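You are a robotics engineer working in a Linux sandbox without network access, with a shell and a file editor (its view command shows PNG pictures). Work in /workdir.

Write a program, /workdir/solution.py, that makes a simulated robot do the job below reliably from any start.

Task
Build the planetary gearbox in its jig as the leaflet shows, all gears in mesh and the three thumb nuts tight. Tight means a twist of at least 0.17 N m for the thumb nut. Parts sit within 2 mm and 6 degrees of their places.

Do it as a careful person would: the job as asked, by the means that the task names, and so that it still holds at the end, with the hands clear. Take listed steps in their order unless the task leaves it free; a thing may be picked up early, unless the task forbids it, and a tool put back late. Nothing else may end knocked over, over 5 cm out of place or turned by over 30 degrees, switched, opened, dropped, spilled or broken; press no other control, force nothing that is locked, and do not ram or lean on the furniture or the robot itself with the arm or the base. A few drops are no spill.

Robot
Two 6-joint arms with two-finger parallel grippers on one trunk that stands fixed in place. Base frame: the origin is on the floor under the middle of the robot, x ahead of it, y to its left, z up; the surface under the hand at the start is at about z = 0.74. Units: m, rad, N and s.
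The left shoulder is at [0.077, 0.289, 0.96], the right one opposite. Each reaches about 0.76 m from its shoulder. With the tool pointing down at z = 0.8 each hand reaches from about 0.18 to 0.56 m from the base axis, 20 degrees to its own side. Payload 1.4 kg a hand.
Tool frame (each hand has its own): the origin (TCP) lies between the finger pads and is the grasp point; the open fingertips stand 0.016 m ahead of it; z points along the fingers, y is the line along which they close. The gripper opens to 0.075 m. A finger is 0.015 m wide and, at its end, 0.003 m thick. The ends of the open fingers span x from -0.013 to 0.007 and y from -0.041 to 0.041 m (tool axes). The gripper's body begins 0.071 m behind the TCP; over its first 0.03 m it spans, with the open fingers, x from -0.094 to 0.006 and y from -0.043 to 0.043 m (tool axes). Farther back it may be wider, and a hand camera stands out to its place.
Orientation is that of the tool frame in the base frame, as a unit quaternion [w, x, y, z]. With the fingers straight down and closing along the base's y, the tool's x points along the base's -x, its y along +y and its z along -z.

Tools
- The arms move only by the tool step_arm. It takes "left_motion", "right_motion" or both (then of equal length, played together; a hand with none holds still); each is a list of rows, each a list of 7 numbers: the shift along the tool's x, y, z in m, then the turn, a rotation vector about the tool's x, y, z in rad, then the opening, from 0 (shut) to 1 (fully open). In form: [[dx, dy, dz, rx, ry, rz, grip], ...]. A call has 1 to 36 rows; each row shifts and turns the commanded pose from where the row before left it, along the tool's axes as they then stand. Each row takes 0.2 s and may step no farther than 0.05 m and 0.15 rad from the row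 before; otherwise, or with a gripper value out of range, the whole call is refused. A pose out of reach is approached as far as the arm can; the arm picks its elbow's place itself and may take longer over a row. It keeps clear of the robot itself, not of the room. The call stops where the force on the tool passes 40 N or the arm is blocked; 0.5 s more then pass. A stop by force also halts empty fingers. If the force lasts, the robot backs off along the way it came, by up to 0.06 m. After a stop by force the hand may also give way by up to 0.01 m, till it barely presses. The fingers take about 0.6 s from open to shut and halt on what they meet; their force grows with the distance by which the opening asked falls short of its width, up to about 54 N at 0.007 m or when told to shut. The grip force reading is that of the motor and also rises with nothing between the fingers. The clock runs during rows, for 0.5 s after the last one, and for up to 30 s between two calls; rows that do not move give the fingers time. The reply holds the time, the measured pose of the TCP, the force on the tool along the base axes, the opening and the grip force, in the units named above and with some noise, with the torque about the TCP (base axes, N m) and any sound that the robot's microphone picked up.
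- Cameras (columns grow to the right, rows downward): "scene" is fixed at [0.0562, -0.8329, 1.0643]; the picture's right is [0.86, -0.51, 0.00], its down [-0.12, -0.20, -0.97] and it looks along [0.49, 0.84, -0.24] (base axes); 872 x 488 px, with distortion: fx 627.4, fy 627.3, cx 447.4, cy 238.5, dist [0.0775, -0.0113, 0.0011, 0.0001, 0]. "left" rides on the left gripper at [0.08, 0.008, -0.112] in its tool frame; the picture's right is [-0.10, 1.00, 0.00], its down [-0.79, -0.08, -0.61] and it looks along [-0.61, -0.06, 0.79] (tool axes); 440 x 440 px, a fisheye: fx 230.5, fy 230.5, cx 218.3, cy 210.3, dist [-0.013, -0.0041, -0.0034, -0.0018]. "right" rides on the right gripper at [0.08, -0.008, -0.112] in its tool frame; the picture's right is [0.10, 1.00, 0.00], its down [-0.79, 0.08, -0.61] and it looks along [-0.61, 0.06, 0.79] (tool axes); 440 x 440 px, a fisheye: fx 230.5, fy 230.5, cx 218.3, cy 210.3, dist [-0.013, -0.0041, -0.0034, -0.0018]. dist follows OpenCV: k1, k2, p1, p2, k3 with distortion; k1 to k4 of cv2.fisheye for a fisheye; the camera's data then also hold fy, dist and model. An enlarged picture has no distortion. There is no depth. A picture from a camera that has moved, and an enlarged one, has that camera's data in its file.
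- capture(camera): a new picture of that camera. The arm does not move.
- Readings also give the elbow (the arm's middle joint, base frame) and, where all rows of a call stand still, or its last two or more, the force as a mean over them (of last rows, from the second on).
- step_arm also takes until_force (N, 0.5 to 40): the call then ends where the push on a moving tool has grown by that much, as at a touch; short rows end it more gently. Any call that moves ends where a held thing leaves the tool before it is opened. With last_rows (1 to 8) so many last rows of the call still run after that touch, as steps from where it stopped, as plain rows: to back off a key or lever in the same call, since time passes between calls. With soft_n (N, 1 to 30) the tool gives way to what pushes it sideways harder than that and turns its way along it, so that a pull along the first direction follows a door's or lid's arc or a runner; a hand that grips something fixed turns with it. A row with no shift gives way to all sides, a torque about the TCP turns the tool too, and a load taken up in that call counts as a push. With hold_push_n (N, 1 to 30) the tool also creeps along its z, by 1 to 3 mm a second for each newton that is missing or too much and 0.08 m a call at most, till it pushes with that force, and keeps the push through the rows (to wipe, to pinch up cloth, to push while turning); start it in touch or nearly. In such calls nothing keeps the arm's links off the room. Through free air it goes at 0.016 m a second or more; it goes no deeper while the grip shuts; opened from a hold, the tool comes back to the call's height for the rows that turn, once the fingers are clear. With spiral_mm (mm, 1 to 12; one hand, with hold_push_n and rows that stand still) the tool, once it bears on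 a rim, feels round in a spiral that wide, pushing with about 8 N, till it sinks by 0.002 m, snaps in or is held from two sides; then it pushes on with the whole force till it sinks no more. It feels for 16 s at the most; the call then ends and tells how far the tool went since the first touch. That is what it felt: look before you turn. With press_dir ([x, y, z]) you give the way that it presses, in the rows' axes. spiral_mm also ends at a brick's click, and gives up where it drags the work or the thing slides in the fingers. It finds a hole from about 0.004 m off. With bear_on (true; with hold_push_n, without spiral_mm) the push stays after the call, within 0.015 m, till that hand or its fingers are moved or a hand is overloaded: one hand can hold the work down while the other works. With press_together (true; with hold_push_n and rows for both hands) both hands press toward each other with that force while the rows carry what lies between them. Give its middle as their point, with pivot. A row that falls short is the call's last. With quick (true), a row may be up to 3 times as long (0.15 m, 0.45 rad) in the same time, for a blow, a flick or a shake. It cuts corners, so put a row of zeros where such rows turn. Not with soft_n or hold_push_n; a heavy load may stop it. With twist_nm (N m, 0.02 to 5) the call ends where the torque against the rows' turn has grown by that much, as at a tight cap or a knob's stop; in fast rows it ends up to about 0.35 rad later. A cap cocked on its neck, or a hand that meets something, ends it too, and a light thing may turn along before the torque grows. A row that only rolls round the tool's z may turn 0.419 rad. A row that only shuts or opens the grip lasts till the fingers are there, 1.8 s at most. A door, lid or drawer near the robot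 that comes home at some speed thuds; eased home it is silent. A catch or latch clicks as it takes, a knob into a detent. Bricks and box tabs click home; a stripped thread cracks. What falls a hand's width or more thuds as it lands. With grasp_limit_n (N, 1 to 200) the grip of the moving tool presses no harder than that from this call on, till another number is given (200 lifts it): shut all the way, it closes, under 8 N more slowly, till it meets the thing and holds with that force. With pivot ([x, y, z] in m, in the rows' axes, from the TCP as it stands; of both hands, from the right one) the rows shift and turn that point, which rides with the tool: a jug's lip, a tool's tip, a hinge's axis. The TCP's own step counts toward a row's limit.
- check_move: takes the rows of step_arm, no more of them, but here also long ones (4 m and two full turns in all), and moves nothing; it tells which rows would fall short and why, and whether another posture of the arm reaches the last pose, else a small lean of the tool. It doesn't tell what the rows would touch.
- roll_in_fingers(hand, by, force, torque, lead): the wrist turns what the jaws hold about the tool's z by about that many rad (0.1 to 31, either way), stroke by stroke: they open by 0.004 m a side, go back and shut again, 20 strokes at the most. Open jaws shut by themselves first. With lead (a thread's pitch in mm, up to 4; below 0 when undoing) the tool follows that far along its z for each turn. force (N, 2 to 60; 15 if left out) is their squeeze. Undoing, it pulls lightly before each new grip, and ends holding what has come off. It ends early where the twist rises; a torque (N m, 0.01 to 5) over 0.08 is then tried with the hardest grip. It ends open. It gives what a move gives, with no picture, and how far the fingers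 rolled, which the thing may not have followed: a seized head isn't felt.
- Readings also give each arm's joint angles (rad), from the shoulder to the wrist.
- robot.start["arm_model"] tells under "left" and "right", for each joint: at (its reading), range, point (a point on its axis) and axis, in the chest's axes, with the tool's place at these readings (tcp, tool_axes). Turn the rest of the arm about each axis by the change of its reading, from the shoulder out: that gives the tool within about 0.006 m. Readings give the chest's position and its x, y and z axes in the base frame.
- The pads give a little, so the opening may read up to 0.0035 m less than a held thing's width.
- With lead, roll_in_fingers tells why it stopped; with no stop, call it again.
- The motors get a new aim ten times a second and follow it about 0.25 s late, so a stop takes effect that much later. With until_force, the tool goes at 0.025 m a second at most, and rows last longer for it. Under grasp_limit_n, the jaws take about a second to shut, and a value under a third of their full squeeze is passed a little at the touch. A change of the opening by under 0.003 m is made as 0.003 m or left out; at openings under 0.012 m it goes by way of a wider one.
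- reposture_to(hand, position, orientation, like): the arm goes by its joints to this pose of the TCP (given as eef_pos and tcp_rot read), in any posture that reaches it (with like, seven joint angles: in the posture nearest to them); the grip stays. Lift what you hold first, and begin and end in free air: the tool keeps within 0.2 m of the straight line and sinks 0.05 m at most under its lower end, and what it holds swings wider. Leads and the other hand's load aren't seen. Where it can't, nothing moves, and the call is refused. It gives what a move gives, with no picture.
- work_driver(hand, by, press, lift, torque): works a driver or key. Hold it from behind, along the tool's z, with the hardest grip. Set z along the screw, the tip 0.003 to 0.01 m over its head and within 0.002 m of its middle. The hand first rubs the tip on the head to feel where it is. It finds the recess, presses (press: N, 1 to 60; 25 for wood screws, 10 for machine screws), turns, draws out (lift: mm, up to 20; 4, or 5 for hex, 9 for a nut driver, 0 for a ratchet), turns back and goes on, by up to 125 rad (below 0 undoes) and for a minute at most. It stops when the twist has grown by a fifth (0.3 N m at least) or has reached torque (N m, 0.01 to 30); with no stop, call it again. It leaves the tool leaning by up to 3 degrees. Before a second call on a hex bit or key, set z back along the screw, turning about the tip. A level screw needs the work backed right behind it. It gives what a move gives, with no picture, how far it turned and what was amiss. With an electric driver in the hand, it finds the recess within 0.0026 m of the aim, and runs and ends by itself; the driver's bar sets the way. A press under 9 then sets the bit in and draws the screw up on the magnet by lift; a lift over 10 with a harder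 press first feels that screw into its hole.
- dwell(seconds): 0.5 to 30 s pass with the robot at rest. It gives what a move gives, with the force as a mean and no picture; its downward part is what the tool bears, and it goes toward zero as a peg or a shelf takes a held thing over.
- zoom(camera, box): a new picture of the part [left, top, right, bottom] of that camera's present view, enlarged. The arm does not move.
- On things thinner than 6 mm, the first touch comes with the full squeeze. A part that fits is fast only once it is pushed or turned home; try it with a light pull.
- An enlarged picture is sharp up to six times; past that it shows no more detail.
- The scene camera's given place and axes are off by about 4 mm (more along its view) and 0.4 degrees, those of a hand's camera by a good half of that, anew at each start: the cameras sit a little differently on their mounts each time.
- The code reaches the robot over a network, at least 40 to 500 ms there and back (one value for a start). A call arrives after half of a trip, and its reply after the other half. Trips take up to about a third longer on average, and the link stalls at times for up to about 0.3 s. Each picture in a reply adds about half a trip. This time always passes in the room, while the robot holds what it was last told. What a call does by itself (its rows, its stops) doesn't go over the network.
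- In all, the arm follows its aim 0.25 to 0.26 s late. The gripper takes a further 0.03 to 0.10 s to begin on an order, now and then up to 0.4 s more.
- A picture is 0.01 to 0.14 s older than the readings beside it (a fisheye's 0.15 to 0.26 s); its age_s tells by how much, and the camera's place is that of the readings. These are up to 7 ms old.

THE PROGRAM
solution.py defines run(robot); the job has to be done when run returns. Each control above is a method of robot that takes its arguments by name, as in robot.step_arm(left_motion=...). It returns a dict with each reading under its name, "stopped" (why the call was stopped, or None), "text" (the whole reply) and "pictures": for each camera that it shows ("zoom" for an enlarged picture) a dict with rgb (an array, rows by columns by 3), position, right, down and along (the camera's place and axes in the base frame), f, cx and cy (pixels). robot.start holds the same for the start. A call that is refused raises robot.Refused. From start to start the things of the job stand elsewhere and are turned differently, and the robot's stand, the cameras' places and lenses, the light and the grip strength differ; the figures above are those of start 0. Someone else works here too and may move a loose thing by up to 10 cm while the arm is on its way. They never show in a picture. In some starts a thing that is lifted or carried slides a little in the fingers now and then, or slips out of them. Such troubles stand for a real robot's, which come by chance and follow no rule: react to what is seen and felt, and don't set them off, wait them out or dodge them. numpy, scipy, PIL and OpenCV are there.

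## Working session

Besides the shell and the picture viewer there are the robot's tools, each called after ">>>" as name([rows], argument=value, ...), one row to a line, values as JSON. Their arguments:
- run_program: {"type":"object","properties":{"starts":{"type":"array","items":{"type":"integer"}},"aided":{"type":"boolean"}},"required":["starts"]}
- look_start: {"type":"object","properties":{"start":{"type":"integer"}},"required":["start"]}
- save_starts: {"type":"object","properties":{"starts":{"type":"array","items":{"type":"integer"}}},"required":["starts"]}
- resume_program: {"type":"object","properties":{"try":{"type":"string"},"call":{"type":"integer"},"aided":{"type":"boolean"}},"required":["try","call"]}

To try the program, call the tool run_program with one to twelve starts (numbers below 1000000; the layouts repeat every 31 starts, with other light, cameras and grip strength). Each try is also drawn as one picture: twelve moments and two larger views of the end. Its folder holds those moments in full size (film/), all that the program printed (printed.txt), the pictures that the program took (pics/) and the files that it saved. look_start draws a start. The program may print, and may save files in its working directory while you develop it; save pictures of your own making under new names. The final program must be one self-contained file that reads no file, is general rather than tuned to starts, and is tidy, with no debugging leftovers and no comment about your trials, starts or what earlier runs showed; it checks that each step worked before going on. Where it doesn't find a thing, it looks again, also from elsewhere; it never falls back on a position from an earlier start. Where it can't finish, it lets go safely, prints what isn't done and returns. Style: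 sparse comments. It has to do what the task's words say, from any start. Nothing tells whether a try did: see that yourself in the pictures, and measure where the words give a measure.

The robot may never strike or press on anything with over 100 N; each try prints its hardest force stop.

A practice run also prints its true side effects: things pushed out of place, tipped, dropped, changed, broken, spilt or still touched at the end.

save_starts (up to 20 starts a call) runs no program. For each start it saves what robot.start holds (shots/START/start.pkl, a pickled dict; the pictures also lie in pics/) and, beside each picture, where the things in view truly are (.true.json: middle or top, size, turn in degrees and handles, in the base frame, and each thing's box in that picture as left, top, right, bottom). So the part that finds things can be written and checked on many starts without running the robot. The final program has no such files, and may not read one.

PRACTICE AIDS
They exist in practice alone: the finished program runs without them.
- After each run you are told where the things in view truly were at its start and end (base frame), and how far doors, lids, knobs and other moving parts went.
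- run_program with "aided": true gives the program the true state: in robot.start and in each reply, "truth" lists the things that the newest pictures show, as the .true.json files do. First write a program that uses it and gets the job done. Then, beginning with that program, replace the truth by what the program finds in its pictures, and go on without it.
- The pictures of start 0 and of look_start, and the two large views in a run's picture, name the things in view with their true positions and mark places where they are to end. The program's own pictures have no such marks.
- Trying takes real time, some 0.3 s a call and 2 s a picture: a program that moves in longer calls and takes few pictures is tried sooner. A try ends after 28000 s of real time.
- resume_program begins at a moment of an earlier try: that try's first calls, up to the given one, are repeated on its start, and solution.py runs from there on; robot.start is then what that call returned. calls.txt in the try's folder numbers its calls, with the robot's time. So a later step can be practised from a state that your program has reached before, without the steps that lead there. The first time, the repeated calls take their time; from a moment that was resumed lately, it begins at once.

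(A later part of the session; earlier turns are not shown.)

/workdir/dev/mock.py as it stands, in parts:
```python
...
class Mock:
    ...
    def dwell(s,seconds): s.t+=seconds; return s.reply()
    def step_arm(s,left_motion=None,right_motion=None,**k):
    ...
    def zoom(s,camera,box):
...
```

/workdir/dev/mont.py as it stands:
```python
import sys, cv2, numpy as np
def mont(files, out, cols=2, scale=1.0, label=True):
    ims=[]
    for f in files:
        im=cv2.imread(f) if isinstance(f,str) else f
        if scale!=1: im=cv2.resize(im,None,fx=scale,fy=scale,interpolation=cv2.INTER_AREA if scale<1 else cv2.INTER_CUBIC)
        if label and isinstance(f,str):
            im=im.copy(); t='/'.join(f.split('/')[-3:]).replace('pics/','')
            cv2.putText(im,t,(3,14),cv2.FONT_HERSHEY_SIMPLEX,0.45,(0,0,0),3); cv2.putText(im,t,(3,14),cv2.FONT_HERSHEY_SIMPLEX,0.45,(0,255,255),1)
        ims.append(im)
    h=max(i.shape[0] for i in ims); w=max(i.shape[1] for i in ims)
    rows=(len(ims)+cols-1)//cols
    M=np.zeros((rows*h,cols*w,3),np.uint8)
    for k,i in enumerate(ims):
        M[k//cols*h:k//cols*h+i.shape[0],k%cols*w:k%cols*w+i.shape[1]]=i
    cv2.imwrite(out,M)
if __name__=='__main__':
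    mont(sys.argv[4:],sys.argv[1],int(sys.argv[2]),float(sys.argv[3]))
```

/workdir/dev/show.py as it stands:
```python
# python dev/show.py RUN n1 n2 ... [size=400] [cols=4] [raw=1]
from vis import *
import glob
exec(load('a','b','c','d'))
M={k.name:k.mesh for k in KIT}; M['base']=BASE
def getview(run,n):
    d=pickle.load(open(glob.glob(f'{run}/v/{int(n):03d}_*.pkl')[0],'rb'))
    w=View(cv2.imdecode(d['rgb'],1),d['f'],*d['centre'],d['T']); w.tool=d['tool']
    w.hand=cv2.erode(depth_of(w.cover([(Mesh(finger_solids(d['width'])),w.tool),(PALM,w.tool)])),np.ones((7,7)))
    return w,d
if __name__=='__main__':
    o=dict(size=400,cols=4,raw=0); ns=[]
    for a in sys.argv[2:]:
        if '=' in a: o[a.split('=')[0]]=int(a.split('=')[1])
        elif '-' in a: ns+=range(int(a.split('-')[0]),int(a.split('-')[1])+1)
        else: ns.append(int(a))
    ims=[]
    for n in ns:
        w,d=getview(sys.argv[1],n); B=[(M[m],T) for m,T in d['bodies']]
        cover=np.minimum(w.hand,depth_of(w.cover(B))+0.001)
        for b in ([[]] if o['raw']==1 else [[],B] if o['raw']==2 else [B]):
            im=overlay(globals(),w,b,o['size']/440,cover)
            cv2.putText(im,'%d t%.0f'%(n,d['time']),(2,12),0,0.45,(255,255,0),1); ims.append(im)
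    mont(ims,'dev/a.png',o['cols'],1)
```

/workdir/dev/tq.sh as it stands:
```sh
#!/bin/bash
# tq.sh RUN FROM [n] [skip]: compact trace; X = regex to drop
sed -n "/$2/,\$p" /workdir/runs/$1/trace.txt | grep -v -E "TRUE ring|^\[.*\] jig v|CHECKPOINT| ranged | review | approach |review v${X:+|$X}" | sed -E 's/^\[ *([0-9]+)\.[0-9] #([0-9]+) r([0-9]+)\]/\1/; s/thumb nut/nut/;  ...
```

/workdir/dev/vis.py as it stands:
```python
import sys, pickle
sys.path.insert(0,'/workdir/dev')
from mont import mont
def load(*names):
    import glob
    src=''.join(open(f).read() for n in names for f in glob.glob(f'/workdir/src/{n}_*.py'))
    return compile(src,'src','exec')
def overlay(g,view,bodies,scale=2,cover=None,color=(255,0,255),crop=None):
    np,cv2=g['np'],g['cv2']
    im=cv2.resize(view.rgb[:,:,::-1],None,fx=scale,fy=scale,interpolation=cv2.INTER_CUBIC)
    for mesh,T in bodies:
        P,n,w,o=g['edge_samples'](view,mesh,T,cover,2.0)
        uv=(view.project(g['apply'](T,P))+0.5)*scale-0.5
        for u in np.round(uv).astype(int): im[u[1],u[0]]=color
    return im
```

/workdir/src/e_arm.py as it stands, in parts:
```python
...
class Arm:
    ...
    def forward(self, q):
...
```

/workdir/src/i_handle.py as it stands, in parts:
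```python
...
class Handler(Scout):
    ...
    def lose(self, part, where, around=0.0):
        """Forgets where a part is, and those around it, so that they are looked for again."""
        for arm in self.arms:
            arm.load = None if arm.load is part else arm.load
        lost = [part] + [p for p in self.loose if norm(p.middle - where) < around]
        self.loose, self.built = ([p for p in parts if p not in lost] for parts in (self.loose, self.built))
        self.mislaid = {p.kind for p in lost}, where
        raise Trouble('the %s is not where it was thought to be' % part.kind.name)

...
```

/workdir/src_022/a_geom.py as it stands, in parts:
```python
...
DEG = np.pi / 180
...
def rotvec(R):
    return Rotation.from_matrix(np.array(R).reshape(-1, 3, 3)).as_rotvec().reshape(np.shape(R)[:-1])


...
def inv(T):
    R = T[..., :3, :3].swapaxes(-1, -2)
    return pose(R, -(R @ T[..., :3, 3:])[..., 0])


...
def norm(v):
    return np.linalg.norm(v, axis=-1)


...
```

```bash
cd /workdir; for d in runs/023_start*; do echo "== $d"; grep -E "TROUBLE|CRASH|NO JIG|JIG JUMP|MISPLACED|OFF COURSE|CLUTCH|DEFEAT" $d/trace.txt | sed -E 's/^\[ *([0-9]+)\.[0-9] #([0-9]+) r([0-9]+)\]/\1/; s/is not where it was thought to be/lost/; s/ edge.*change//' | cut -c1-90 | head -12; done 2>&1 | head -120
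```

```text
== runs/023_start0
163 TROUBLE the bearing lost
186 TROUBLE the bearing lost
203 MISPLACED bearing [-0.4 0.5 2.3 7.7 6.7 -6.8]
289 TROUBLE the right arm was stopped on its way
290 TROUBLE the middle sun lost
475 TROUBLE the right arm was stopped on its way
476 TROUBLE the middle carrier lost
1286 JIG JUMP v418 [-6.6 1.5 -0.8 -0.3 0.4 0.0]
1301 NO JIG v420 None
1301 NO JIG v421 None
1315 NO JIG v423 None
1315 NO JIG v424 None
== runs/023_start12
201 JIG JUMP v84 [-0.9 6.0 -1.4 -0.0 0.1 0.1]
392 TROUBLE the middle carrier cannot be put in as it is held
== runs/023_start13
446 TROUBLE the ring cannot be put in as it is held
547  OFF COURSE [1.6 1.0 2.9 0.2 -0.6 -0.2]
842  OFF COURSE [10.0 3.9 6.4 5.2 -0.2 4.2]
1700  OFF COURSE [4.4 -0.5 1.4 0.2 -0.9 -0.0]
== runs/023_start14
284  OFF COURSE [3.1 0.3 10.0 0.5 -0.6 0.2]
== runs/023_start15
141 CLUTCH output carrier inf
141 TROUBLE the output carrier lost
446  OFF COURSE [3.1 4.5 4.7 1.2 -1.8 0.6]
459  OFF COURSE [1.6 1.5 3.6 0.2 -0.8 -0.1]
573  OFF COURSE [5.6 -6.2 6.3 -2.0 -1.8 -0.5]
614 TROUBLE the planet lost
== runs/023_start16
505  OFF COURSE [11.8 4.6 -0.7 -0.9 -0.3 14.0]
516 NO JIG v228 None
882 TROUBLE the thumb nut cannot be put in as it is held
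926  OFF COURSE [-0.4 -2.8 2.2 2.5 5.8 0.9]
1185 NO JIG v406 None
1200 JIG JUMP v410 [-5.6 2.7 0.8 0.2 0.1 0.2]
== runs/023_start17
361  OFF COURSE [0.4 3.9 7.5 2.0 -0.2 0.4]
415 TROUBLE the right arm was stopped on its way
417 TROUBLE the ring lost
742 TROUBLE the left arm was stopped on its way
743 TROUBLE the ring lost
841 TROUBLE the right arm was stopped on its way
843 TROUBLE the thumb nut lost
== runs/023_start21
140 TROUBLE the bearing cannot be put in as it is held
175 TROUBLE the bearing cannot be put in as it is held
419 TROUBLE the ring cannot be put in as it is held
578  OFF COURSE [3.1 7.4 12.9 86.7 -0.5 5.3]
582 TROUBLE the planet cannot be put in as it is held
== runs/023_start24
755  OFF COURSE [7.2 0.3 11.7 0.3 -2.0 0.9]
774  OFF COURSE [8.5 -3.7 12.1 0.9 -2.2 -0.3]
795  OFF COURSE [3.9 2.0 11.1 0.1 -0.8 1.8]
813  OFF COURSE [-1.0 -1.5 11.4 -0.8 -0.0 0.1]
831  OFF COURSE [0.9 -3.0 11.0 -1.2 -0.3 -0.6]
834 TROUBLE the ring does not go in
== runs/023_start4
== runs/023_start5
224 TROUBLE the right arm was stopped on its way
226 TROUBLE the middle sun lost
258  OFF COURSE [7.4 7.3 9.5 0.4 -0.9 0.8]
276  OFF COURSE [7.5 6.4 9.4 1.3 -1.4 0.4]
372  OFF COURSE [7.9 0.2 7.8 -0.4 -2.1 1.5]
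409 TROUBLE the planet lost
459  OFF COURSE [1.1 0.9 8.1 0.8 -0.7 1.6]
535 TROUBLE the right arm was stopped on its way
536 TROUBLE the middle carrier lost
739  OFF COURSE [7.9 -2.2 12.5 -56.0 -66.6 -8.2]
743 TROUBLE the planet cannot be put in as it is held
797  OFF COURSE [1.4 1.3 12.1 68.4 53.2 1.0]
== runs/023_start7
```

```bash
cd /workdir; W=120 dev/tq.sh 023_start5 "pitch 56" 40 | grep -v "TRUE \(planet\|middle\|input\|output\)" | grep -E "orbit|SCREW|TRUE" | head -22; echo; grep -E "SCREW|orbit -[0-9][0-9]" runs/022_start23/trace.txt | sed -E 's/^\[ *([0-9]+)\.[0-9] #([0-9]+) r([0-9]+)\]/\1/' | tail -32 | head -16
```

```text
1564 SCREW left pitch 56 range 23 -73 [52.0 0.0 50.9]
1584 orbit -96 got -95 [5.5 -2.2 6.5] F [-3.6 -0.6 -0.3] twist 0.076 w 23.6
1594 TRUE nut [-14.1 40.9 54.1] yaw -27 tilt 1
1598 orbit -96 got -95 [4.6 -0.4 3.1] F [-4.9 0.6 -2.7] twist 0.128 w 23.7
1606 TRUE gearbox spider [4.2 6.7 45.0] yaw 29 tilt 1
1609 orbit -96 got -95 [4.2 1.1 0.5] F [-5.2 1.1 -2.0] twist 0.119 w 24.0
1618 TRUE gearbox spider [6.1 5.6 44.0] yaw 29 tilt 0
1623 orbit -96 got -95 [4.1 -0.6 4.7] F [-5.7 1.7 -0.5] twist 0.105 w 23.7
1637 orbit -96 got -95 [4.6 -0.8 4.0] F [-4.7 1.2 0.1] twist 0.085 w 23.2
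1650 orbit -96 got -95 [6.1 -0.4 3.7] F [-3.9 0.9 -0.6] twist 0.114 w 23.2
1663 orbit -96 got -96 [3.5 -0.3 3.2] F [-4.3 0.4 -0.9] twist -0.026 w 23.4
1677 orbit -96 got -96 [5.8 -0.9 6.9] F [-3.2 0.9 0.5] twist 0.116 w 23.6
1691 orbit -96 got -95 [4.2 0.7 0.8] F [-3.6 0.2 -0.7] twist 0.132 w 23.8
1705 orbit -96 got -95 [4.7 -0.6 3.8] F [-3.9 0.7 -0.3] twist 0.131 w 23.8
1717 orbit -96 got -95 [4.7 -0.5 3.7] F [-3.4 -0.1 0.2] twist 0.106 w 23.6
1730 orbit -96 got -95 [5.9 -0.7 7.3] F [-3.3 -0.2 1.2] twist 0.144 w 23.1
1743 orbit -96 got -95 [5.9 -1.2 5.7] F [-4.4 -0.4 0.4] twist 0.069 w 23.4

1230  orbit -124 got -123 [11.4 -1.6 13.5] F [-0.4 3.2 9.4] twist 0.110 w 23.9
1247  orbit -124 got -123 [10.8 -1.5 11.1] F [-0.7 4.8 8.3] twist 0.108 w 23.6
1263  orbit -124 got -123 [14.3 -2.5 16.0] F [-0.3 4.5 14.4] twist 0.138 w 23.6
1277  orbit -124 got -123 [14.5 -2.8 15.5] F [-0.3 5.5 12.7] twist 0.254 w 23.2
1291  orbit -124 got -16 [-0.4 0.5 0.6] F [-2.6 3.5 0.1] twist -0.118 w 23.2
1439  orbit -70 got -69 [4.1 -0.0 8.6] F [-4.1 -2.9 2.2] twist 0.042 w 23.2
1442 SCREW right pitch 56 range 73 -23 [52.0 0.0 50.9]
1466  orbit -96 got -95 [0.5 1.0 3.5] F [-4.2 -2.6 0.5] twist 0.115 w 23.2
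1481  orbit -96 got -95 [0.4 1.5 1.9] F [-4.3 -3.1 0.1] twist 0.112 w 23.2
1494  orbit -96 got -95 [-0.3 1.9 1.7] F [-2.7 -1.9 -0.5] twist 0.125 w 23.6
1506  orbit -96 got -95 [0.7 1.6 2.3] F [-4.1 -4.3 0.2] twist 0.141 w 23.6
1518  orbit -96 got -95 [0.2 1.8 2.4] F [-4.8 -3.0 0.9] twist 0.136 w 23.9
1529  orbit -96 got -95 [-0.4 2.2 1.4] F [4.2 4.7 2.4] twist -0.033 w 23.6
1543  orbit -96 got -95 [-1.3 2.8 -0.0] F [2.5 3.2 2.8] twist 0.056 w 23.2
1555  orbit -96 got -95 [-0.6 2.6 0.5] F [-5.7 -3.7 1.9] twist 0.145 w 23.2
1566  orbit -96 got -95 [-1.4 2.4 -1.0] F [-4.7 -2.8 1.0] twist 0.103 w 23.6
```

```bash
cd /workdir; W=150 X="TRUE|goal " dev/tq.sh 023_start24 "=== STEP 12" 60
```

```text
702 === STEP 12 ring
706 mesh error 1.37
706 PICK ring left lean 43 in part 49 tilt 12 w 10.20 slack 0.44
715 id v242 ring OK edge 0.51 col 0.80 n 630 tilt 12 [146.7 293.6 -19.1] low 738.8
715 NOT PICKED width 40.6 [-6.7 -17.9 41.4 -2.2 -1.1 -3.3] [-5.1 -0.6 0.0]
722 mesh error 1.22
722 PICK ring left lean 41 in part 49 tilt 12 w 10.20 slack 0.36
730 id v246 ring OK edge 0.53 col 0.82 n 851 tilt 12 [146.1 295.1 -16.7] low 739.0
736 lower [0.1 -0.1 16.7 0.1 0.0 -0.0] -> [-1.0 1.2 -1.3 0.1 0.2 -0.0] F [3.2 0.1 1.2]
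738 picked width 10.1 [1.2 0.7 0.2 -0.1 -0.4 -0.1] [-2.7 -0.6 1.6]
743 held v250 ring edge 0.51 width 10.1 change [0.6 -2.9 -1.9 -0.3 -1.0 -1.2]
750 STOP r3 the force on the tool changed 
750 lower [0.1 -0.3 12.1 0.1 0.2 0.2] -> [8.2 -4.8 11.6 -1.2 -2.3 -0.2] F [-0.4 0.8 0.5]
754 WIGGLE 1.50 [2.3 2.1 -1.4 -0.1 -0.7 0.6] F [-0.3 0.2 1.7]
755 STOP r2 the force on the tool changed 
755 lower [2.3 2.1 10.2 -0.1 -0.7 0.6] -> [5.7 -1.6 10.6 -0.8 -1.7 0.4] F [0.5 0.6 0.8]
755 held v255 ring edge 0.50 width 10.1 change [-0.3 0.4 -0.3 -0.7 0.6 0.5]
755 OFF COURSE [7.2 0.3 11.7 0.3 -2.0 0.9]
758 held v259 ring edge 0.51 width 10.1 change [0.2 -0.2 -0.2 0.0 0.1 -0.0]
767 lower [-0.5 -0.1 13.5 -0.0 0.2 0.0] -> [5.6 -4.1 7.9 -1.1 -1.7 -0.2] F [-4.0 1.6 7.5]
771 WIGGLE 2.00 [2.7 0.8 0.6 -0.4 -0.7 0.5] F [-0.4 0.1 1.6]
774 lower [2.7 0.8 8.5 -0.4 -0.7 0.5] -> [7.7 -3.8 6.6 -1.2 -2.1 0.2] F [-2.2 1.2 8.0]
774 held v264 ring edge 0.49 width 10.1 change [-0.2 -0.4 -0.9 -0.2 1.7 1.5]
774 OFF COURSE [8.5 -3.7 12.1 0.9 -2.2 -0.3]
777 held v268 ring edge 0.52 width 10.1 change [0.1 -0.1 -0.1 0.1 -0.1 -0.0]
784 STOP r3 the force on the tool changed 
784 lower [0.1 0.3 12.4 0.1 0.2 -0.1] -> [4.7 -4.1 11.9 -1.1 -1.6 -0.2] F [0.7 -1.0 0.3]
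788 WIGGLE 2.50 [-1.4 6.4 -2.9 0.7 0.3 0.8] F [-2.0 1.7 -0.1]
790 lower [-1.4 6.4 9.0 0.7 0.3 0.8] -> [4.8 0.0 8.5 -0.5 -1.2 0.6] F [-2.8 2.0 8.9]
794 WIGGLE 2.50 [1.0 3.5 0.5 0.2 -0.7 1.0] F [0.8 -0.4 5.0]
795 lower [1.0 3.5 9.0 0.2 -0.7 1.0] -> [3.1 1.4 7.9 -0.1 -1.1 0.9] F [-2.3 0.7 7.3]
795 held v273 ring edge 0.49 width 10.1 change [0.3 0.6 -0.2 -0.6 0.6 -0.6]
795 OFF COURSE [3.9 2.0 11.1 0.1 -0.8 1.8]
798 held v277 ring edge 0.52 width 10.1 change [-0.3 0.3 0.5 -0.0 -0.0 0.1]
808 STOP r3 the force on the tool changed 
808 lower [-0.0 -0.3 11.9 -0.1 0.1 -0.2] -> [1.9 -2.2 11.3 -0.8 -0.9 -0.2] F [-0.9 0.5 -0.6]
811 WIGGLE 3.00 [0.9 0.8 -0.5 0.0 -0.7 0.6] F [1.1 0.5 2.8]
813 STOP r2 the force on the tool changed 
813 lower [0.9 0.8 10.7 0.0 -0.7 0.6] -> [2.6 -2.2 10.5 -0.7 -1.2 0.4] F [-0.4 1.8 3.3]
813 held v282 ring edge 0.51 width 10.1 change [1.5 -1.5 -2.0 0.9 0.8 -0.7]
813 OFF COURSE [-1.0 -1.5 11.4 -0.8 -0.0 0.1]
816 held v286 ring edge 0.50 width 10.1 change [-0.8 1.0 1.5 -0.5 -0.5 0.3]
826 STOP r3 the force on the tool changed 
826 lower [0.3 0.3 12.4 0.2 -0.1 -0.2] -> [5.1 -4.2 11.1 -1.2 -2.1 -0.1] F [0.2 -0.6 0.9]
829 WIGGLE 3.50 [-0.5 1.0 -1.2 -0.3 -0.1 0.0] F [-3.4 2.2 1.6]
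831 STOP r2 the force on the tool changed 
831 lower [-0.5 1.0 9.9 -0.3 -0.1 0.0] -> [1.4 -1.1 9.9 -0.8 -0.5 0.2] F [-1.8 1.0 3.1]
831 held v291 ring edge 0.49 width 10.1 change [-0.1 -0.5 0.4 0.8 -0.1 0.1]
831 OFF COURSE [0.9 -3.0 11.0 -1.2 -0.3 -0.6]
834 TROUBLE the ring does not go in
834 SET DOWN ring
836 held v292 ring edge 0.50 width 10.1 change [0.3 0.3 -0.5 -0.4 0.2 -0.8]
842 held v293 ring edge 0.61 width 10.1 change [-0.6 4.2 0.7 -4.4 -0.5 -1.3]
846 lower [0.1 -0.6 15.0 -0.3 0.4 -0.4] -> [2.2 0.4 0.4 -0.2 -0.5 0.0] F [-2.2 1.5 3.5]
846 release tilt 2 lean 49
848 id v294 ring OK edge 0.58 col 0.74 n 495 tilt 0 [-56.6 154.8 -13.6] low 752.2
852 mesh error 1.41
852 PICK ring left lean 28 in part 28 tilt 0 w 10.20 slack 1.13
857 id v298 ring OK edge 0.59 col 0.89 n 958 tilt 0 [-55.1 160.4 -13.4] low 753.6
862 lower [-0.7 0.0 17.3 0.3 -0.2 0.1] -> [-0.1 0.5 -0.6 0.3 -0.2 0.1] F [-0.9 -0.3 0.7]
```

```bash
cd /workdir; python - <<'E'
import pickle, glob, numpy as np
np.set_printoptions(precision=2,suppress=True,linewidth=200)
for n in (411,413,414,416,417,419):
    d=pickle.load(open(glob.glob(f'runs/023_start0/v/{n}_*.pkl')[0],'rb'))
    print(n,d['slip'][:3,3]*1e3)
# distribution over runs
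for r in ('023_start0','023_start5','023_start13','023_start16'):
    s=[]
    for f in sorted(glob.glob(f'runs/{r}/v/*_jig.pkl')):
        d=pickle.load(open(f,'rb')); s.append(np.linalg.norm(d['slip'][:3,3])*1e3)
    s=np.array(s); print(r,len(s),np.percentile(s,[50,75,90,95,99,100]))
E
cat runs/023_start0/pics/882_zoom.json runs/023_start0/pics/884_zoom.json 2>/dev/null | head -c 1500; ls runs/023_start0/pics | grep -E "^8[78]"
```

```text
411 [ 2.17 -0.66 -0.09]
413 [ 2.48 -0.78 -0.19]
414 [ 1.76 -0.79  0.4 ]
416 [ 1.76 -0.79  0.4 ]
417 [ 1.09 -1.32 -0.84]
419 [ 0.96 -1.55 -0.88]
023_start0 252 [1.58 1.67 1.95 2.17 3.98 6.82]
023_start5 288 [1.8  2.28 2.73 3.03 3.26 3.55]
023_start13 268 [1.5  1.77 1.83 2.08 2.75 3.46]
023_start16 240 [1.2  1.66 2.09 2.17 2.59 2.88]
875_zoom.json
875_zoom.png
876_zoom.json
876_zoom.png
877_zoom.json
877_zoom.png
```

```bash
cd /workdir; cat > dev/creep.py <<'E'
from vis import *
import glob, sys
exec(load('a','b','c','d','e'))
np.set_printoptions(precision=2,suppress=True,linewidth=200)
class A(Arm):
    def __init__(s,name): s.side=1 if name=='right' else -1; s.shoulder=np.array([0,0,0.96])+(0.06,-0.3*s.side,0)
for r in sys.argv[1:]:
    L=pickle.load(open(f'runs/{r}/log.pkl','rb')); S=[]; last=None
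    for f in sorted(glob.glob(f'runs/{r}/v/*.pkl')):
        d=pickle.load(open(f,'rb'))
        l=[l for l in L if l[1]==d['arm'] and l[0]<=d['time']+1e-6]
        if not l: continue
        l=l[-1]; rp=A(d['arm']).forward(d['joints'])@d['slip']
        e=(rp[:3,3]-l[2][:3,3])*1e3
        key=(d['arm'],l[0])
        if l[0]==d['time']: S.append((norm(e),f.split('/')[-1][:-4],key==last)); last=key
        if r=='023_start0' and 410<int(f.split('/')[-1][:3])<420: print(f[-14:],d['arm'],e)
    a=np.array([s[0] for s in S if not s[2]]); print(r,len(a),np.percentile(a,[50,75,90,95,99,100]),[(round(s[0],1),s[1]) for s in sorted(S)[::-1][:8]])
E
OMP_NUM_THREADS=1 python dev/creep.py 023_start0 023_start5 023_start13 023_start16
```

```text
/v/411_jig.pkl right [ 0.99 -1.26 -0.72]
/v/412_jig.pkl left [ 1.45 -0.14 -0.54]
/v/413_nut.pkl right [ 1.16 -1.55 -0.82]
/v/414_jig.pkl right [ 1.31 -1.1  -0.19]
/v/415_jig.pkl left [ 1.45 -0.15 -0.53]
/v/416_nut.pkl right [ 1.31 -1.1  -0.19]
/v/417_jig.pkl right [ 1.74 -0.87  0.4 ]
/v/418_jig.pkl left [ 1.45 -0.14 -0.53]
/v/419_nut.pkl right [ 1.96 -0.76  0.51]
023_start0 168 [1.2  1.58 1.75 1.98 4.27 5.95] [(np.float64(11.1), '425_nut'), (np.float64(10.9), '434_nut'), (np.float64(5.9), '438_jig'), (np.float64(5.8), '440_nut'), (np.float64(5.1), '437_nut'), (np.float64(4.4), '423_jig'), (np.float64(4.3), '431_nut'), (np.float64(4.2), '432_jig')]
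023_start5 209 [1.58 1.82 2.09 2.2  3.02 3.11] [(np.float64(3.1), '152_id_planet'), (np.float64(3.1), '260_id_planet'), (np.float64(3.0), '016_jig'), (np.float64(3.0), '075_held_middle_sun'), (np.float64(2.9), '149_id_planet'), (np.float64(2.8), '413_nut'), (np.float64(2.7), '006_jig'), (np.float64(2.7), '076_id_middle_sun')]
023_start13 181 [1.04 1.29 1.45 1.67 2.51 2.67] [(np.float64(2.7), '198_id_planet'), (np.float64(2.5), '018_jig'), (np.float64(2.5), '017_jig'), (np.float64(2.5), '229_id_planet'), (np.float64(2.1), '228_held_planet'), (np.float64(2.0), '026_scan'), (np.float64(1.9), '021_id_middle_sun'), (np.float64(1.9), '019_id_spider')]
023_start16 162 [1.   1.52 2.18 2.32 2.54 2.79] [(np.float64(2.8), '324_id_thumb_nut'), (np.float64(2.5), '013_jig'), (np.float64(2.5), '333_id_thumb_nut'), (np.float64(2.5), '289_nut'), (np.float64(2.5), '287_jig'), (np.float64(2.5), '301_nut'), (np.float64(2.5), '299_jig'), (np.float64(2.4), '354_id_thumb_nut')]
```

```bash
cd /workdir; cat > dev/creep.py <<'E'
from vis import *
import glob, sys
exec(load('a','b','c','d','e'))
np.set_printoptions(precision=2,suppress=True,linewidth=200)
class A(Arm):
    def __init__(s,name,c): s.side=1 if name=='right' else -1; s.shoulder=np.array(c)+(0.06,-0.3*s.side,0)
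for r in sys.argv[1:]:
    st=pickle.load(open(f'runs/{r}/state_s.pkl','rb'))['start']; c=st['chest position']; print(r,c)
    L=pickle.load(open(f'runs/{r}/log.pkl','rb')); S={'left':[],'right':[]}
    for f in sorted(glob.glob(f'runs/{r}/v/*.pkl')):
        d=pickle.load(open(f,'rb'))
        l=[l for l in L if l[1]==d['arm'] and l[0]<=d['time']+1e-6]
        if not l: continue
        l=l[-1]; rp=A(d['arm'],c).forward(d['joints'])@d['slip']
        e=(rp[:3,3]-l[2][:3,3])*1e3
        S[d['arm']].append(np.r_[e,l[2][:3,:3].T@e,rotvec(l[2][:3,:3].T@rp[:3,:3])/DEG])
    for k,a in S.items(): print(k,len(a),'median',np.median(a,0),'mad',np.median(np.abs(a-np.median(a,0)),0)*1.5)
E
OMP_NUM_THREADS=1 python dev/creep.py 023_start0 023_start5 023_start13 023_start16
```

```text
023_start0 [0.0001, 0.0001, 0.9599]
left 205 median [ 0.8   0.28 -0.68  0.5   0.87  0.72  0.13 -0.05 -0.12] mad [0.75 0.43 0.17 0.6  0.51 0.41 0.07 0.15 0.08]
right 295 median [ 0.3  -0.74 -0.48  1.13 -0.65  0.07  0.06 -0.04 -0.  ] mad [1.06 0.41 0.54 0.65 0.59 0.28 0.08 0.05 0.05]
023_start5 [0.0, -0.0, 0.96]
left 288 median [-0.77 -0.14  1.17 -0.78 -0.33 -0.96 -0.07 -0.05  0.04] mad [0.4  0.66 0.41 0.26 1.09 0.32 0.06 0.06 0.05]
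right 311 median [-1.74 -0.44  0.34  0.8   1.17 -1.2  -0.1   0.05  0.  ] mad [0.57 0.37 0.25 0.44 0.53 0.47 0.05 0.05 0.06]
023_start13 [0.0001, -0.0, 0.96]
left 220 median [-1.44  0.09  0.54  0.29 -1.1  -1.   -0.04  0.02  0.07] mad [0.24 0.31 0.18 0.23 0.13 0.36 0.02 0.03 0.03]
right 313 median [-0.64  0.32  0.49 -0.35  0.62 -0.39 -0.05 -0.08  0.08] mad [0.31 0.4  0.3  0.51 0.33 0.31 0.06 0.06 0.05]
023_start16 [-0.0002, 0.0, 0.9599]
left 259 median [ 0.17 -0.44  0.04 -0.19  0.41  0.07 -0.05 -0.08  0.07] mad [1.16 0.58 0.23 0.78 0.48 0.51 0.06 0.06 0.05]
right 223 median [-0.53 -0.73 -0.34  1.02  0.15 -0.3  -0.05 -0.03 -0.09] mad [0.44 0.51 0.33 0.8  0.29 0.35 0.06 0.11 0.07]
```

```bash
cd /workdir; cat > dev/creep.py <<'E'
from vis import *
import glob, sys
exec(load('a','b','c','d','e'))
np.set_printoptions(precision=2,suppress=True,linewidth=200)
class A(Arm):
    def __init__(s,name,c): s.side=1 if name=='right' else -1; s.shoulder=np.array(c)+(0.06,-0.3*s.side,0)
for r in sys.argv[1:]:
    S0=pickle.load(open(f'runs/{r}/state_s.pkl','rb')); st=S0['start']; c=st['chest position']; print(r,c)
    L=pickle.load(open(f'runs/{r}/log.pkl','rb')); S={'left':[],'right':[]}
    gm={'left':S0['arms'][0][2],'right':S0['arms'][1][2]}
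    for f in sorted(glob.glob(f'runs/{r}/v/*.pkl'))[:400]:
        d=pickle.load(open(f,'rb'))
        l=[l for l in L if l[1]==d['arm'] and l[0]<=d['time']+1e-6]
        if not l: continue
        l=l[-1]; a=A(d['arm'],c); cam=a.forward(d['joints'])@d['slip']@gm[d['arm']]
        if np.abs(d['joints']-l[7]).max()<1e-9: S[d['arm']].append((l[2],cam,a.forward(l[7])))
    for k,a in S.items():
        R,C,F=map(np.array,zip(*a))
        for name,B in (('read',R),('fk',F)):
            y=(C-B)[:,:3,3].ravel()*1e3; X=np.concatenate([B[:,:3,:3],np.tile(np.eye(3),(len(B),1,1))],2).reshape(-1,6)
            m=np.linalg.lstsq(X,y,rcond=None)[0]; m3=np.linalg.lstsq(X[:,:3],y,rcond=None)[0]
            print(k,name,len(B),'given',gm[k][:3,3]*1e3,'m,d',m,'rms',np.std(y-X@m).round(2),'m only',m3,np.std(y-X[:,:3]@m3).round(2))
        print('   read-fk',((inv(F)@R)[:,:3,3]*1e3).mean(0),((inv(F)@R)[:,:3,3]*1e3).std(0))
E
OMP_NUM_THREADS=1 python dev/creep.py 023_start0 023_start5 023_start13
```

```text
023_start0 [0.0001, 0.0001, 0.9599]
left read 171 given [  78.47    7.66 -111.89] m,d [  79.85    7.87 -111.67    1.1    -0.41    0.12] rms 0.3 m only [  79.13    8.42 -111.21] 0.45
left fk 171 given [  78.47    7.66 -111.89] m,d [  80.      7.85 -111.37    1.     -0.42    0.38] rms 0.35 m only [  79.15    8.33 -111.15] 0.48
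   read-fk [-0.03 -0.09  0.03] [0.31 0.26 0.26]
right read 229 given [  78.37   -7.78 -111.06] m,d [  79.4    -7.71 -112.52    0.96    0.46   -1.45] rms 0.23 m only [  79.46   -8.07 -110.91] 0.43
right fk 229 given [  78.37   -7.78 -111.06] m,d [  79.5    -7.68 -112.31    0.85    0.31   -1.22] rms 0.28 m only [  79.58   -8.03 -110.96] 0.43
   read-fk [ 0.1   0.03 -0.06] [0.3  0.28 0.27]
023_start5 [0.0, -0.0, 0.96]
left read 172 given [  80.83    7.84 -111.91] m,d [  79.53    7.82 -112.     -1.36    0.24    0.06] rms 0.3 m only [  80.23    7.22 -112.8 ] 0.46
left fk 172 given [  80.83    7.84 -111.91] m,d [  79.5     7.78 -111.81   -1.42    0.41    0.16] rms 0.36 m only [  80.24    7.25 -112.79] 0.52
   read-fk [-0.01  0.14  0.01] [0.32 0.27 0.27]
right read 228 given [  80.5    -8.35 -110.83] m,d [  79.45   -7.72 -112.21   -1.08   -0.72   -1.34] rms 0.27 m only [  81.12   -7.56 -111.96] 0.49
right fk 228 given [  80.5    -8.35 -110.83] m,d [  79.43   -7.71 -112.31   -1.07   -0.65   -1.55] rms 0.35 m only [  81.2    -7.52 -111.87] 0.53
   read-fk [0.12 0.03 0.12] [0.38 0.33 0.26]
023_start13 [0.0001, -0.0, 0.96]
left read 172 given [  80.27    8.64 -112.02] m,d [  79.4     7.62 -112.32   -0.68    0.94   -0.31] rms 0.27 m only [  80.38    7.74 -112.87] 0.36
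left fk 172 given [  80.27    8.64 -112.02] m,d [  79.38    7.52 -112.15   -0.83    1.03   -0.25] rms 0.35 m only [  80.43    7.59 -112.85] 0.43
   read-fk [ 0.08 -0.14  0.04] [0.35 0.3  0.3 ]
right read 228 given [  80.59   -7.57 -111.31] m,d [  79.49   -7.81 -112.08   -1.04    0.12   -0.94] rms 0.23 m only [  80.34   -7.06 -111.59] 0.42
right fk 228 given [  80.59   -7.57 -111.31] m,d [  79.31   -7.76 -112.14   -1.16    0.04   -1.2 ] rms 0.32 m only [  80.4    -6.96 -111.51] 0.51
   read-fk [0.04 0.09 0.07] [0.36 0.32 0.31]
```

```bash
cd /workdir; grep -n "\.tool\b\|\.slip\|given_mount\|view\.joints\|camera_pose" src/*.py dev/hook.py dev/mock.py dev/feas.py dev/show.py | cut -c1-220; cat src/i_handle.py
```

```text
src/e_arm.py:24:        self.given_mount = self.seat = inv(self.read) @ camera_pose(self.lens)
src/e_arm.py:180:        read = camera_pose(picture) @ inv(self.given_mount)
src/e_arm.py:183:        view.tool, view.joints = tool, self.joints
src/e_arm.py:184:        view.slip = inv(self.forward(self.joints)) @ read
src/e_arm.py:196:        cover = depth_of(view.cover([(PALM, view.tool)]))
src/e_arm.py:197:        starts = slides(view, fingers, view.tool, edge_maps(view, 2), 30, 2, cover)
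src/e_arm.py:200:            self.seat = pose(p=-(inv(view.tool) @ best.T)[:3, 3]) @ self.seat
src/e_arm.py:209:def camera_pose(picture):
src/g_bench.py:173:        arm.sightings.append((view.joints, view.slip, inv(view.T) @ T))
src/i_handle.py:54:        T, cover = view.tool @ arm.in_hand, self.hidden(view, arm, [part], base=True)
src/i_handle.py:62:            arm.in_hand = inv(view.tool) @ nearest_twin(kind, self.placed(arm, view, side, part, best.T), T)
dev/hook.py:77:    pickle.dump(dict(jig=b.jig,loose=P(b.loose),built=P(b.built),clutter=b.clutter,arms=[(a.errors,a.seat,a.given_mount,a.lens) for a in b.arms],
dev/hook.py:86:        a.errors,a.seat,a.given_mount,a.lens=S['arms'][k]; a.take(r); a.aim=a.read; a.opening=a.width
dev/mock.py:12:            a=Arm(s,n); a.errors,a.seat,a.given_mount,a.lens=S['arms'][k]; a.held=None
dev/mock.py:31:                a.aim=a.aim@pose(rot(r[3:6]),r[:3]); s.t+=0.2; T=s.tool(a); want=r[6]*SPAN
dev/mock.py:56:        lo,hi=X.min(0),X.max(0); f=440/(hi-lo).max(); c=220-(lo+hi)/2*f; T=s.tool(a)
dev/mock.py:58:        B=[(s.ground,s.jig,(215,180,120)),(BASE,s.jig,(190,188,185)),(STANDS,s.jig,(50,48,45)),(Mesh(finger_solids(a.width)),T,(30,30,30))]+[(p.mesh,p.T,COL[p.kind.colour]) for p in s.parts]+[(m,s.tool(o),
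dev/mock.py:66:        C=a.aim@a.given_mount; s.t+=0.2
dev/feas.py:12:    for k,a in enumerate(b.arms): a.errors,a.seat,a.given_mount,a.lens=S['arms'][k]
dev/show.py:8:    w=View(cv2.imdecode(d['rgb'],1),d['f'],*d['centre'],d['T']); w.tool=d['tool']
dev/show.py:9:    w.hand=cv2.erode(depth_of(w.cover([(Mesh(finger_solids(d['width'])),w.tool),(PALM,w.tool)])),np.ones((7,7)))


# ---------------------------------------------------------------- picking up and setting down

PICK_GAP, RELEASE_GAP = 10 * MM, 7 * MM
SQUEEZE = 45
EMPTY = 1.2 * MM      # the fingers hold nothing below this opening


def nearest_twin(kind, T, like):
    """Of the poses that look the same as T, the one turned most like another."""
    twins = T @ kind.symmetries
    return twins[np.argmax(np.einsum('kij,ij->k', twins[:, :3, :3], like[:3, :3]))]


def tilt_cost(kind, Ts):
    """What speaks against letting go of a part at these poses; if it cannot stand, it had best lie on its side."""
    tilt = tilt_of(Ts)
    tilt = np.minimum(tilt, np.pi - tilt) if kind.flips else tilt
    return np.where(tilt < kind.steady, 4 * (tilt / kind.steady) ** 2, 12 + np.abs(tilt - 85 * DEG) / (10 * DEG))


class Handler(Scout):
    def __init__(self, robot):
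        super().__init__(robot)
        self.mislaid, self.misses, self.laid_down, self.daring = None, [], [], 0.0

    def lose(self, part, where, around=0.0):
        """Forgets where a part is, and those around it, so that they are looked for again."""
        for arm in self.arms:
            arm.load = None if arm.load is part else arm.load
        lost = [part] + [p for p in self.loose if norm(p.middle - where) < around]
        self.loose, self.built = ([p for p in parts if p not in lost] for parts in (self.loose, self.built))
        self.mislaid = {p.kind for p in lost}, where
        raise Trouble('the %s is not where it was thought to be' % part.kind.name)

    def reach_costs(self, arm, Ts, widths, relief):
        """What speaks against closing the fingers at these poses."""
        cost = posture_cost(arm, Ts) + (arm is not self.busy)
        ok = np.isfinite(cost)
        room = relief.hand_clearance(Ts[ok], np.broadcast_to(widths, ok.shape)[ok] + PICK_GAP)
        cost[ok] += np.where(room > -self.daring, 1 / (1 + room.clip(0) / MM) - room.clip(max=0) / MM, np.inf)
        for T in self.misses:
            cost[ok] += 3 * (norm(between(Ts[ok], T) / leeway(8, 20, 20)) < 1)
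        return cost

    def check_load(self, arm, side=None):
        """Sees how the part sits in the fingers."""
        part, kind, mesh = arm.load, arm.load.kind, arm.load.mesh
        middle = apply(arm.pose @ arm.in_hand, mesh.middle)
        if arm.width < EMPTY:
            self.lose(part, middle)
        view = arm.look(middle, mesh.radius * 1.15 + 0.004)
        T, cover = view.tool @ arm.in_hand, self.hidden(view, arm, [part], base=True)
        starts = [T] + [S for _, S in slides(view, mesh, T, edge_maps(view, 3), 45, 3, cover, 2)]
        best = match(view, kind, starts, cover)[0]
        if best.score < 0.4:
            view = arm.look(middle, mesh.radius * 1.4 + 0.01)
            starts = [best.T] + guesses(view, kind, middle, mesh.radius * 0.7, (0, 10))
            best = match(view, kind, starts, self.hidden(view, arm, [part], base=True))[0]
        if best.score > 0.3:
            arm.in_hand = inv(view.tool) @ nearest_twin(kind, self.placed(arm, view, side, part, best.T), T)

    def placed(self, arm, view, side, part, T):
        """The pose of a part that the hand's camera shows at T, bettered by the other hand's view if there is one."""
        return ranged(view, side, part.mesh, T, self.hidden(side, arm, [part], base=True)) if side else T

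    def pick(self, arm, part, hold, width):
        """Takes a part with the tool at the pose hold in its axes; False if it lies otherwise than planned."""
        kind, relief, T = part.kind, self.relief(), part.T @ hold
        arm.opening = min(width + PICK_GAP + 0.02, SPAN)
        self.travel(arm, raised(T, 0.026 + max(0, -relief.hand_clearance(T[None], arm.opening)[0] - 0.01)), relief)
        view = arm.look(part.middle, kind.mesh.radius * 1.2 + 0.008)
        found = self.identify(arm, view, kind, part.middle, kind.mesh.radius * 0.4 + 0.004, [part.T], part)
        if not found:
            self.lose(part, part.middle)
        expected, part.T = part.T, nearest_twin(kind, found.T, part.T)
        if kind is BEARING:
            part.T = part.T @ spin(-yaw_of(inv(expected) @ part.T))
        T, sunk = part.T @ hold, max(0.0, expected[2, 3] - part.T[2, 3])
        room = self.relief().hand_clearance(np.array([T, raised(T, sunk)]), width + PICK_GAP).max()
        if not alike(kind, part.T, expected, 0.012, 12 * DEG) or arm.slack(T) < 0.02 or room < -1.5 * MM - self.daring:
            return False
        arm.opening = width + PICK_GAP
        arm.line(raised(T, 0.017))
        arm.settle(raised(T, 0.017), 1.8 * MM, 6 * MM)
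        if arm.lower(T) < 3.5 * MM + self.daring:
            arm.settle(T, 2 * MM, 1.5 * MM, 1)
            arm.grip(0, SQUEEZE)
            if arm.width > EMPTY:
                self.loose.remove(part)
                arm.load, arm.in_hand, self.daring = part, inv(arm.pose) @ part.T, 0.0
                arm.line(raised(arm.goal, 0.024), 0.012, wait=False)
                return True
            arm.grip(width + PICK_GAP)
        arm.line(raised(T, 0.03))
        self.misses.append(T)
        self.lose(part, part.middle, 0.1)

    def release(self, arm):
        arm.load.T = arm.pose @ arm.in_hand
        arm.load = None
        arm.grip(arm.width + RELEASE_GAP + 2 * MM, wait=False)
        arm.line(raised(arm.goal, 0.032), 0.01)

    def free_spots(self, radius, relief):
        """Level places with nothing on them, the handiest first."""
        flat = cv2.dilate(relief.heights, np.ones((int(radius / MM) * 2 + 1,) * 2)) - cv2.erode(self.ground, np.ones((int(radius / MM) * 2 - 19,) * 2))
        grid = np.array(list(itertools.product(np.arange(-0.19, 0.13, 0.01), np.arange(-0.33, 0.331, 0.01), [0])))
        spots = apply(self.jig, grid[grid[:, 0] > radius + TABLE_EDGE])
        spots = spots[flat[Relief.cells(spots)] < 1 * MM]
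        spots[:, 2] = self.ground[Relief.cells(spots)]
        chosen = []
        for spot in sorted(spots, key=lambda p: norm((p - (0.43, 0, BOARD)) * (1, 0.3, 5))):
            if len(chosen) < 14 and all(norm(spot - other) > 0.04 for other in chosen):
                chosen.append(spot)
        return np.array(chosen).reshape(-1, 3)

    def set_down(self, arm, bother=lambda part: 0):
        """Puts the load on a free spot, as upright as the hand can get it, and so that it is the least bother later."""
        part, kind, relief = arm.load, arm.load.kind, self.relief()
        self.cross(arm, raised(arm.goal, max(0.0, 0.012 - self.clear(arm, arm.goal[None], relief)[0])), relief)
        self.check_load(arm)
        spots = self.free_spots(kind.mesh.radius + 0.018, relief)
        spots = spots if len(spots) else self.free_spots(kind.mesh.radius * 0.8 + 0.004, relief)
        headings, pitches = np.meshgrid(np.arange(-180, 180, 20) * DEG, np.arange(-55, 66, 4) * DEG)
        R = pointing(headings.ravel(), pitches.ravel()) @ arm.in_hand[:3, :3]
        centred = -R @ kind.mesh.middle
        centred[:, 2] = 0.5 * MM - (kind.mesh.points @ R[:, 2].T).min(0)
        poses = pose(R, spots[:, None] + centred)
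        Ts = poses @ inv(arm.in_hand)
        cost = 0.4 * posture_cost(arm, Ts) + tilt_cost(kind, poses) + 3 * norm(spots - arm.pose[:3, 3])[:, None] + 0.1 * np.arange(len(spots))[:, None]
        best = np.flatnonzero(np.isfinite(cost))
        best = best[np.argsort(cost.ravel()[best])][:2500]
        poses, Ts = poses.reshape(-1, 4, 4)[best], Ts.reshape(-1, 4, 4)[best]
        drops = np.maximum(-1 * MM - relief.hand_clearance(Ts, arm.width + RELEASE_GAP + 2 * MM), 0)
        cost, tried = cost.ravel()[best] + drops / (0.7 * MM), []
        for k in [k for k in np.argsort(cost) if drops[k] < 0.015][:1000]:
            rest = self.resting(kind, poses[k])
            if not any(alike(kind, rest, other, 0.07, 30 * DEG) for *_, other in tried):
                later = bother(Part(kind, rest)) + 8 * sum(alike(kind, rest, T, 0.03, 25 * DEG) for T in self.laid_down)
                tried.append((later + 0.5 * cost[k], k, rest))
                if not later or len(tried) == 14:
                    break
        if not tried:
            raise Trouble('there is no room to set the %s down' % kind.name)
        k = min(tried, key=lambda t: t[0])[1]
        self.travel(arm, raised(Ts[k], drops[k] + 0.012), relief)
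        self.check_load(arm)
        planned, actual = (apply(P, kind.mesh.points)[:, 2].min() for P in (poses[k], Ts[k] @ arm.in_hand))
        for _ in range(2):
            if arm.lower(raised(Ts[k], planned - actual + drops[k] - 3 * MM), 4) < 6 * MM:
                break
        self.release(arm)
        rest = Part(kind, self.resting(kind, poses[k]))
        self.laid_down.append(rest.T)
        found = self.identify(arm, arm.look(rest.middle, kind.mesh.radius * 1.4 + 0.012), kind, rest.middle, kind.mesh.radius * 0.8, [rest.T])
        if not found:
            self.lose(part, rest.middle)
        self.loose.append(Part(kind, found.T))

    @staticmethod
    def resting(kind, T):
        """Where a part comes to lie that is let go of at T."""
        T, centre, step = kind.upward(T), kind.cloud.mean(0), 3 * DEG
        Rs = about(unit(np.cross(EZ, T[:3, 2]) + 1e-9 * EX), np.arange(61) * step - tilt_of(T)) @ T[:3, :3]
        heights, k = -((kind.mesh.points - centre) @ Rs[:, 2].T).min(0), round(tilt_of(T) / step)
        for _ in range(8):
            k = max(k - 8, 0) + np.argmin(heights[max(k - 8, 0):k + 9])
        at = np.r_[apply(T, centre)[:2], apply(T, kind.mesh.points)[:, 2].min() + heights[k]]
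        return pose(Rs[k], at - Rs[k] @ centre)

    def best_grasp(self, part, onward):
        """The cost, arm, part, hold and width of the best way to pick a part up, given each arm's costs of going on."""
        relief, grasps = self.relief(extra=[part]), grasps_of(part.kind)
        holds = part.kind.symmetries[:, None] @ grasps.T
        costs = np.array([self.reach_costs(arm, part.T @ holds, grasps.width, relief) + grasps.cost + later
                          for arm, later in zip(self.arms, onward)])
        which, twin, k = np.unravel_index(np.argmin(costs), costs.shape)
        return costs[which, twin, k], self.arms[which], part, holds[twin, k], grasps.width[k]

    def righting(self, part):
        """The best way to pick a part up in order to set it down upright."""
        turned_to = pose(pointing(0, np.arange(-36, 49, 4) * DEG))[:, None] @ inv(grasps_of(part.kind).T)
        return self.best_grasp(part, [tilt_cost(part.kind, turned_to).min(0)] * 2)

    def clutch(self, part):
        """For a part that lies too awkwardly for a proper grasp: the best way to close the pads on it as a whole."""
        R = pointing(np.arange(-180, 180, 10)[:, None] * DEG, np.arange(-14, 57, 7) * DEG).reshape(-1, 3, 3)
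        seen = apply(part.T, part.kind.cloud[::5]) @ R
        middles, widths = seen.mean(1) - 8 * MM * EZ, np.ceil(np.ptp(seen[..., 1], axis=1) / (2 * MM)) * 2 * MM
        middles[:, 1] = seen[..., 1].min(1) + widths / 2
        Ts, relief = pose(R, np.einsum('kij,kj->ki', R, middles)), self.relief()
        lifts = np.clip(0.5 * MM - relief.hand_clearance(Ts, widths + PICK_GAP), 0, 8 * MM)
        Ts[:, 2, 3] += lifts
        extra = np.where(widths + PICK_GAP < SPAN, lifts / (2 * MM) + widths / (8 * MM), np.inf)
        costs = np.array([self.reach_costs(arm, Ts, widths, relief) + extra for arm in self.arms])
        which, k = np.unravel_index(np.argmin(costs), costs.shape)
        return costs[which, k], self.arms[which], part, inv(part.T) @ Ts[k], widths[k]

    def rearrange(self, parts, way, *bother):
        """Picks one of the parts up in that way and sets it down better; False if none can be picked up."""
        cost, arm, *how = min(map(way, parts), key=lambda o: o[0])
        if np.isfinite(cost) and self.pick(arm, *how):
            self.set_down(arm, *bother)
        return np.isfinite(cost)
```

```bash
cd /workdir; cp -r src src_023; cat > solution.py <<'E'
import numpy as np
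from scipy.spatial.transform import Rotation as Ro
def run(robot):
    def show(tag, r, z):
        w,x,y,zz=r['right_tcp_rot']; R=Ro.from_quat([x,y,zz,w]).as_matrix(); p=np.array(r['right_eef_pos'])
        C=np.array([z['right'],z['down'],z['along']]).T
        print(tag, r['right_eef_pos'], r['right_tcp_rot'], z['position'], np.round(R.T@(np.array(z['position'])-p)*1e3,2), np.round(Ro.from_matrix(R.T@C).as_rotvec()*57.3,2), z['along'])
    show('start', robot.start, robot.start['pictures']['right'])
    for k in range(6):
        r = robot.step_arm(right_motion=[[0,0,0,0,0,0.13*(1 if k<2 else -1),1]]*6)
        z = robot.zoom(camera='right', box=[100,100,300,300])
        if k==0: print(list(z), list(z['pictures']['zoom']), z['text'], list(r), list(r.get('pictures',{})))
        show(k, r, z['pictures']['zoom'])
        z = robot.zoom(camera='right', box=[100,100,300,300]); show(k, r, z['pictures']['zoom'])
        r = robot.dwell(seconds=0.5); show(k, r, z['pictures']['zoom'])
E
```

```text
(no output)
```

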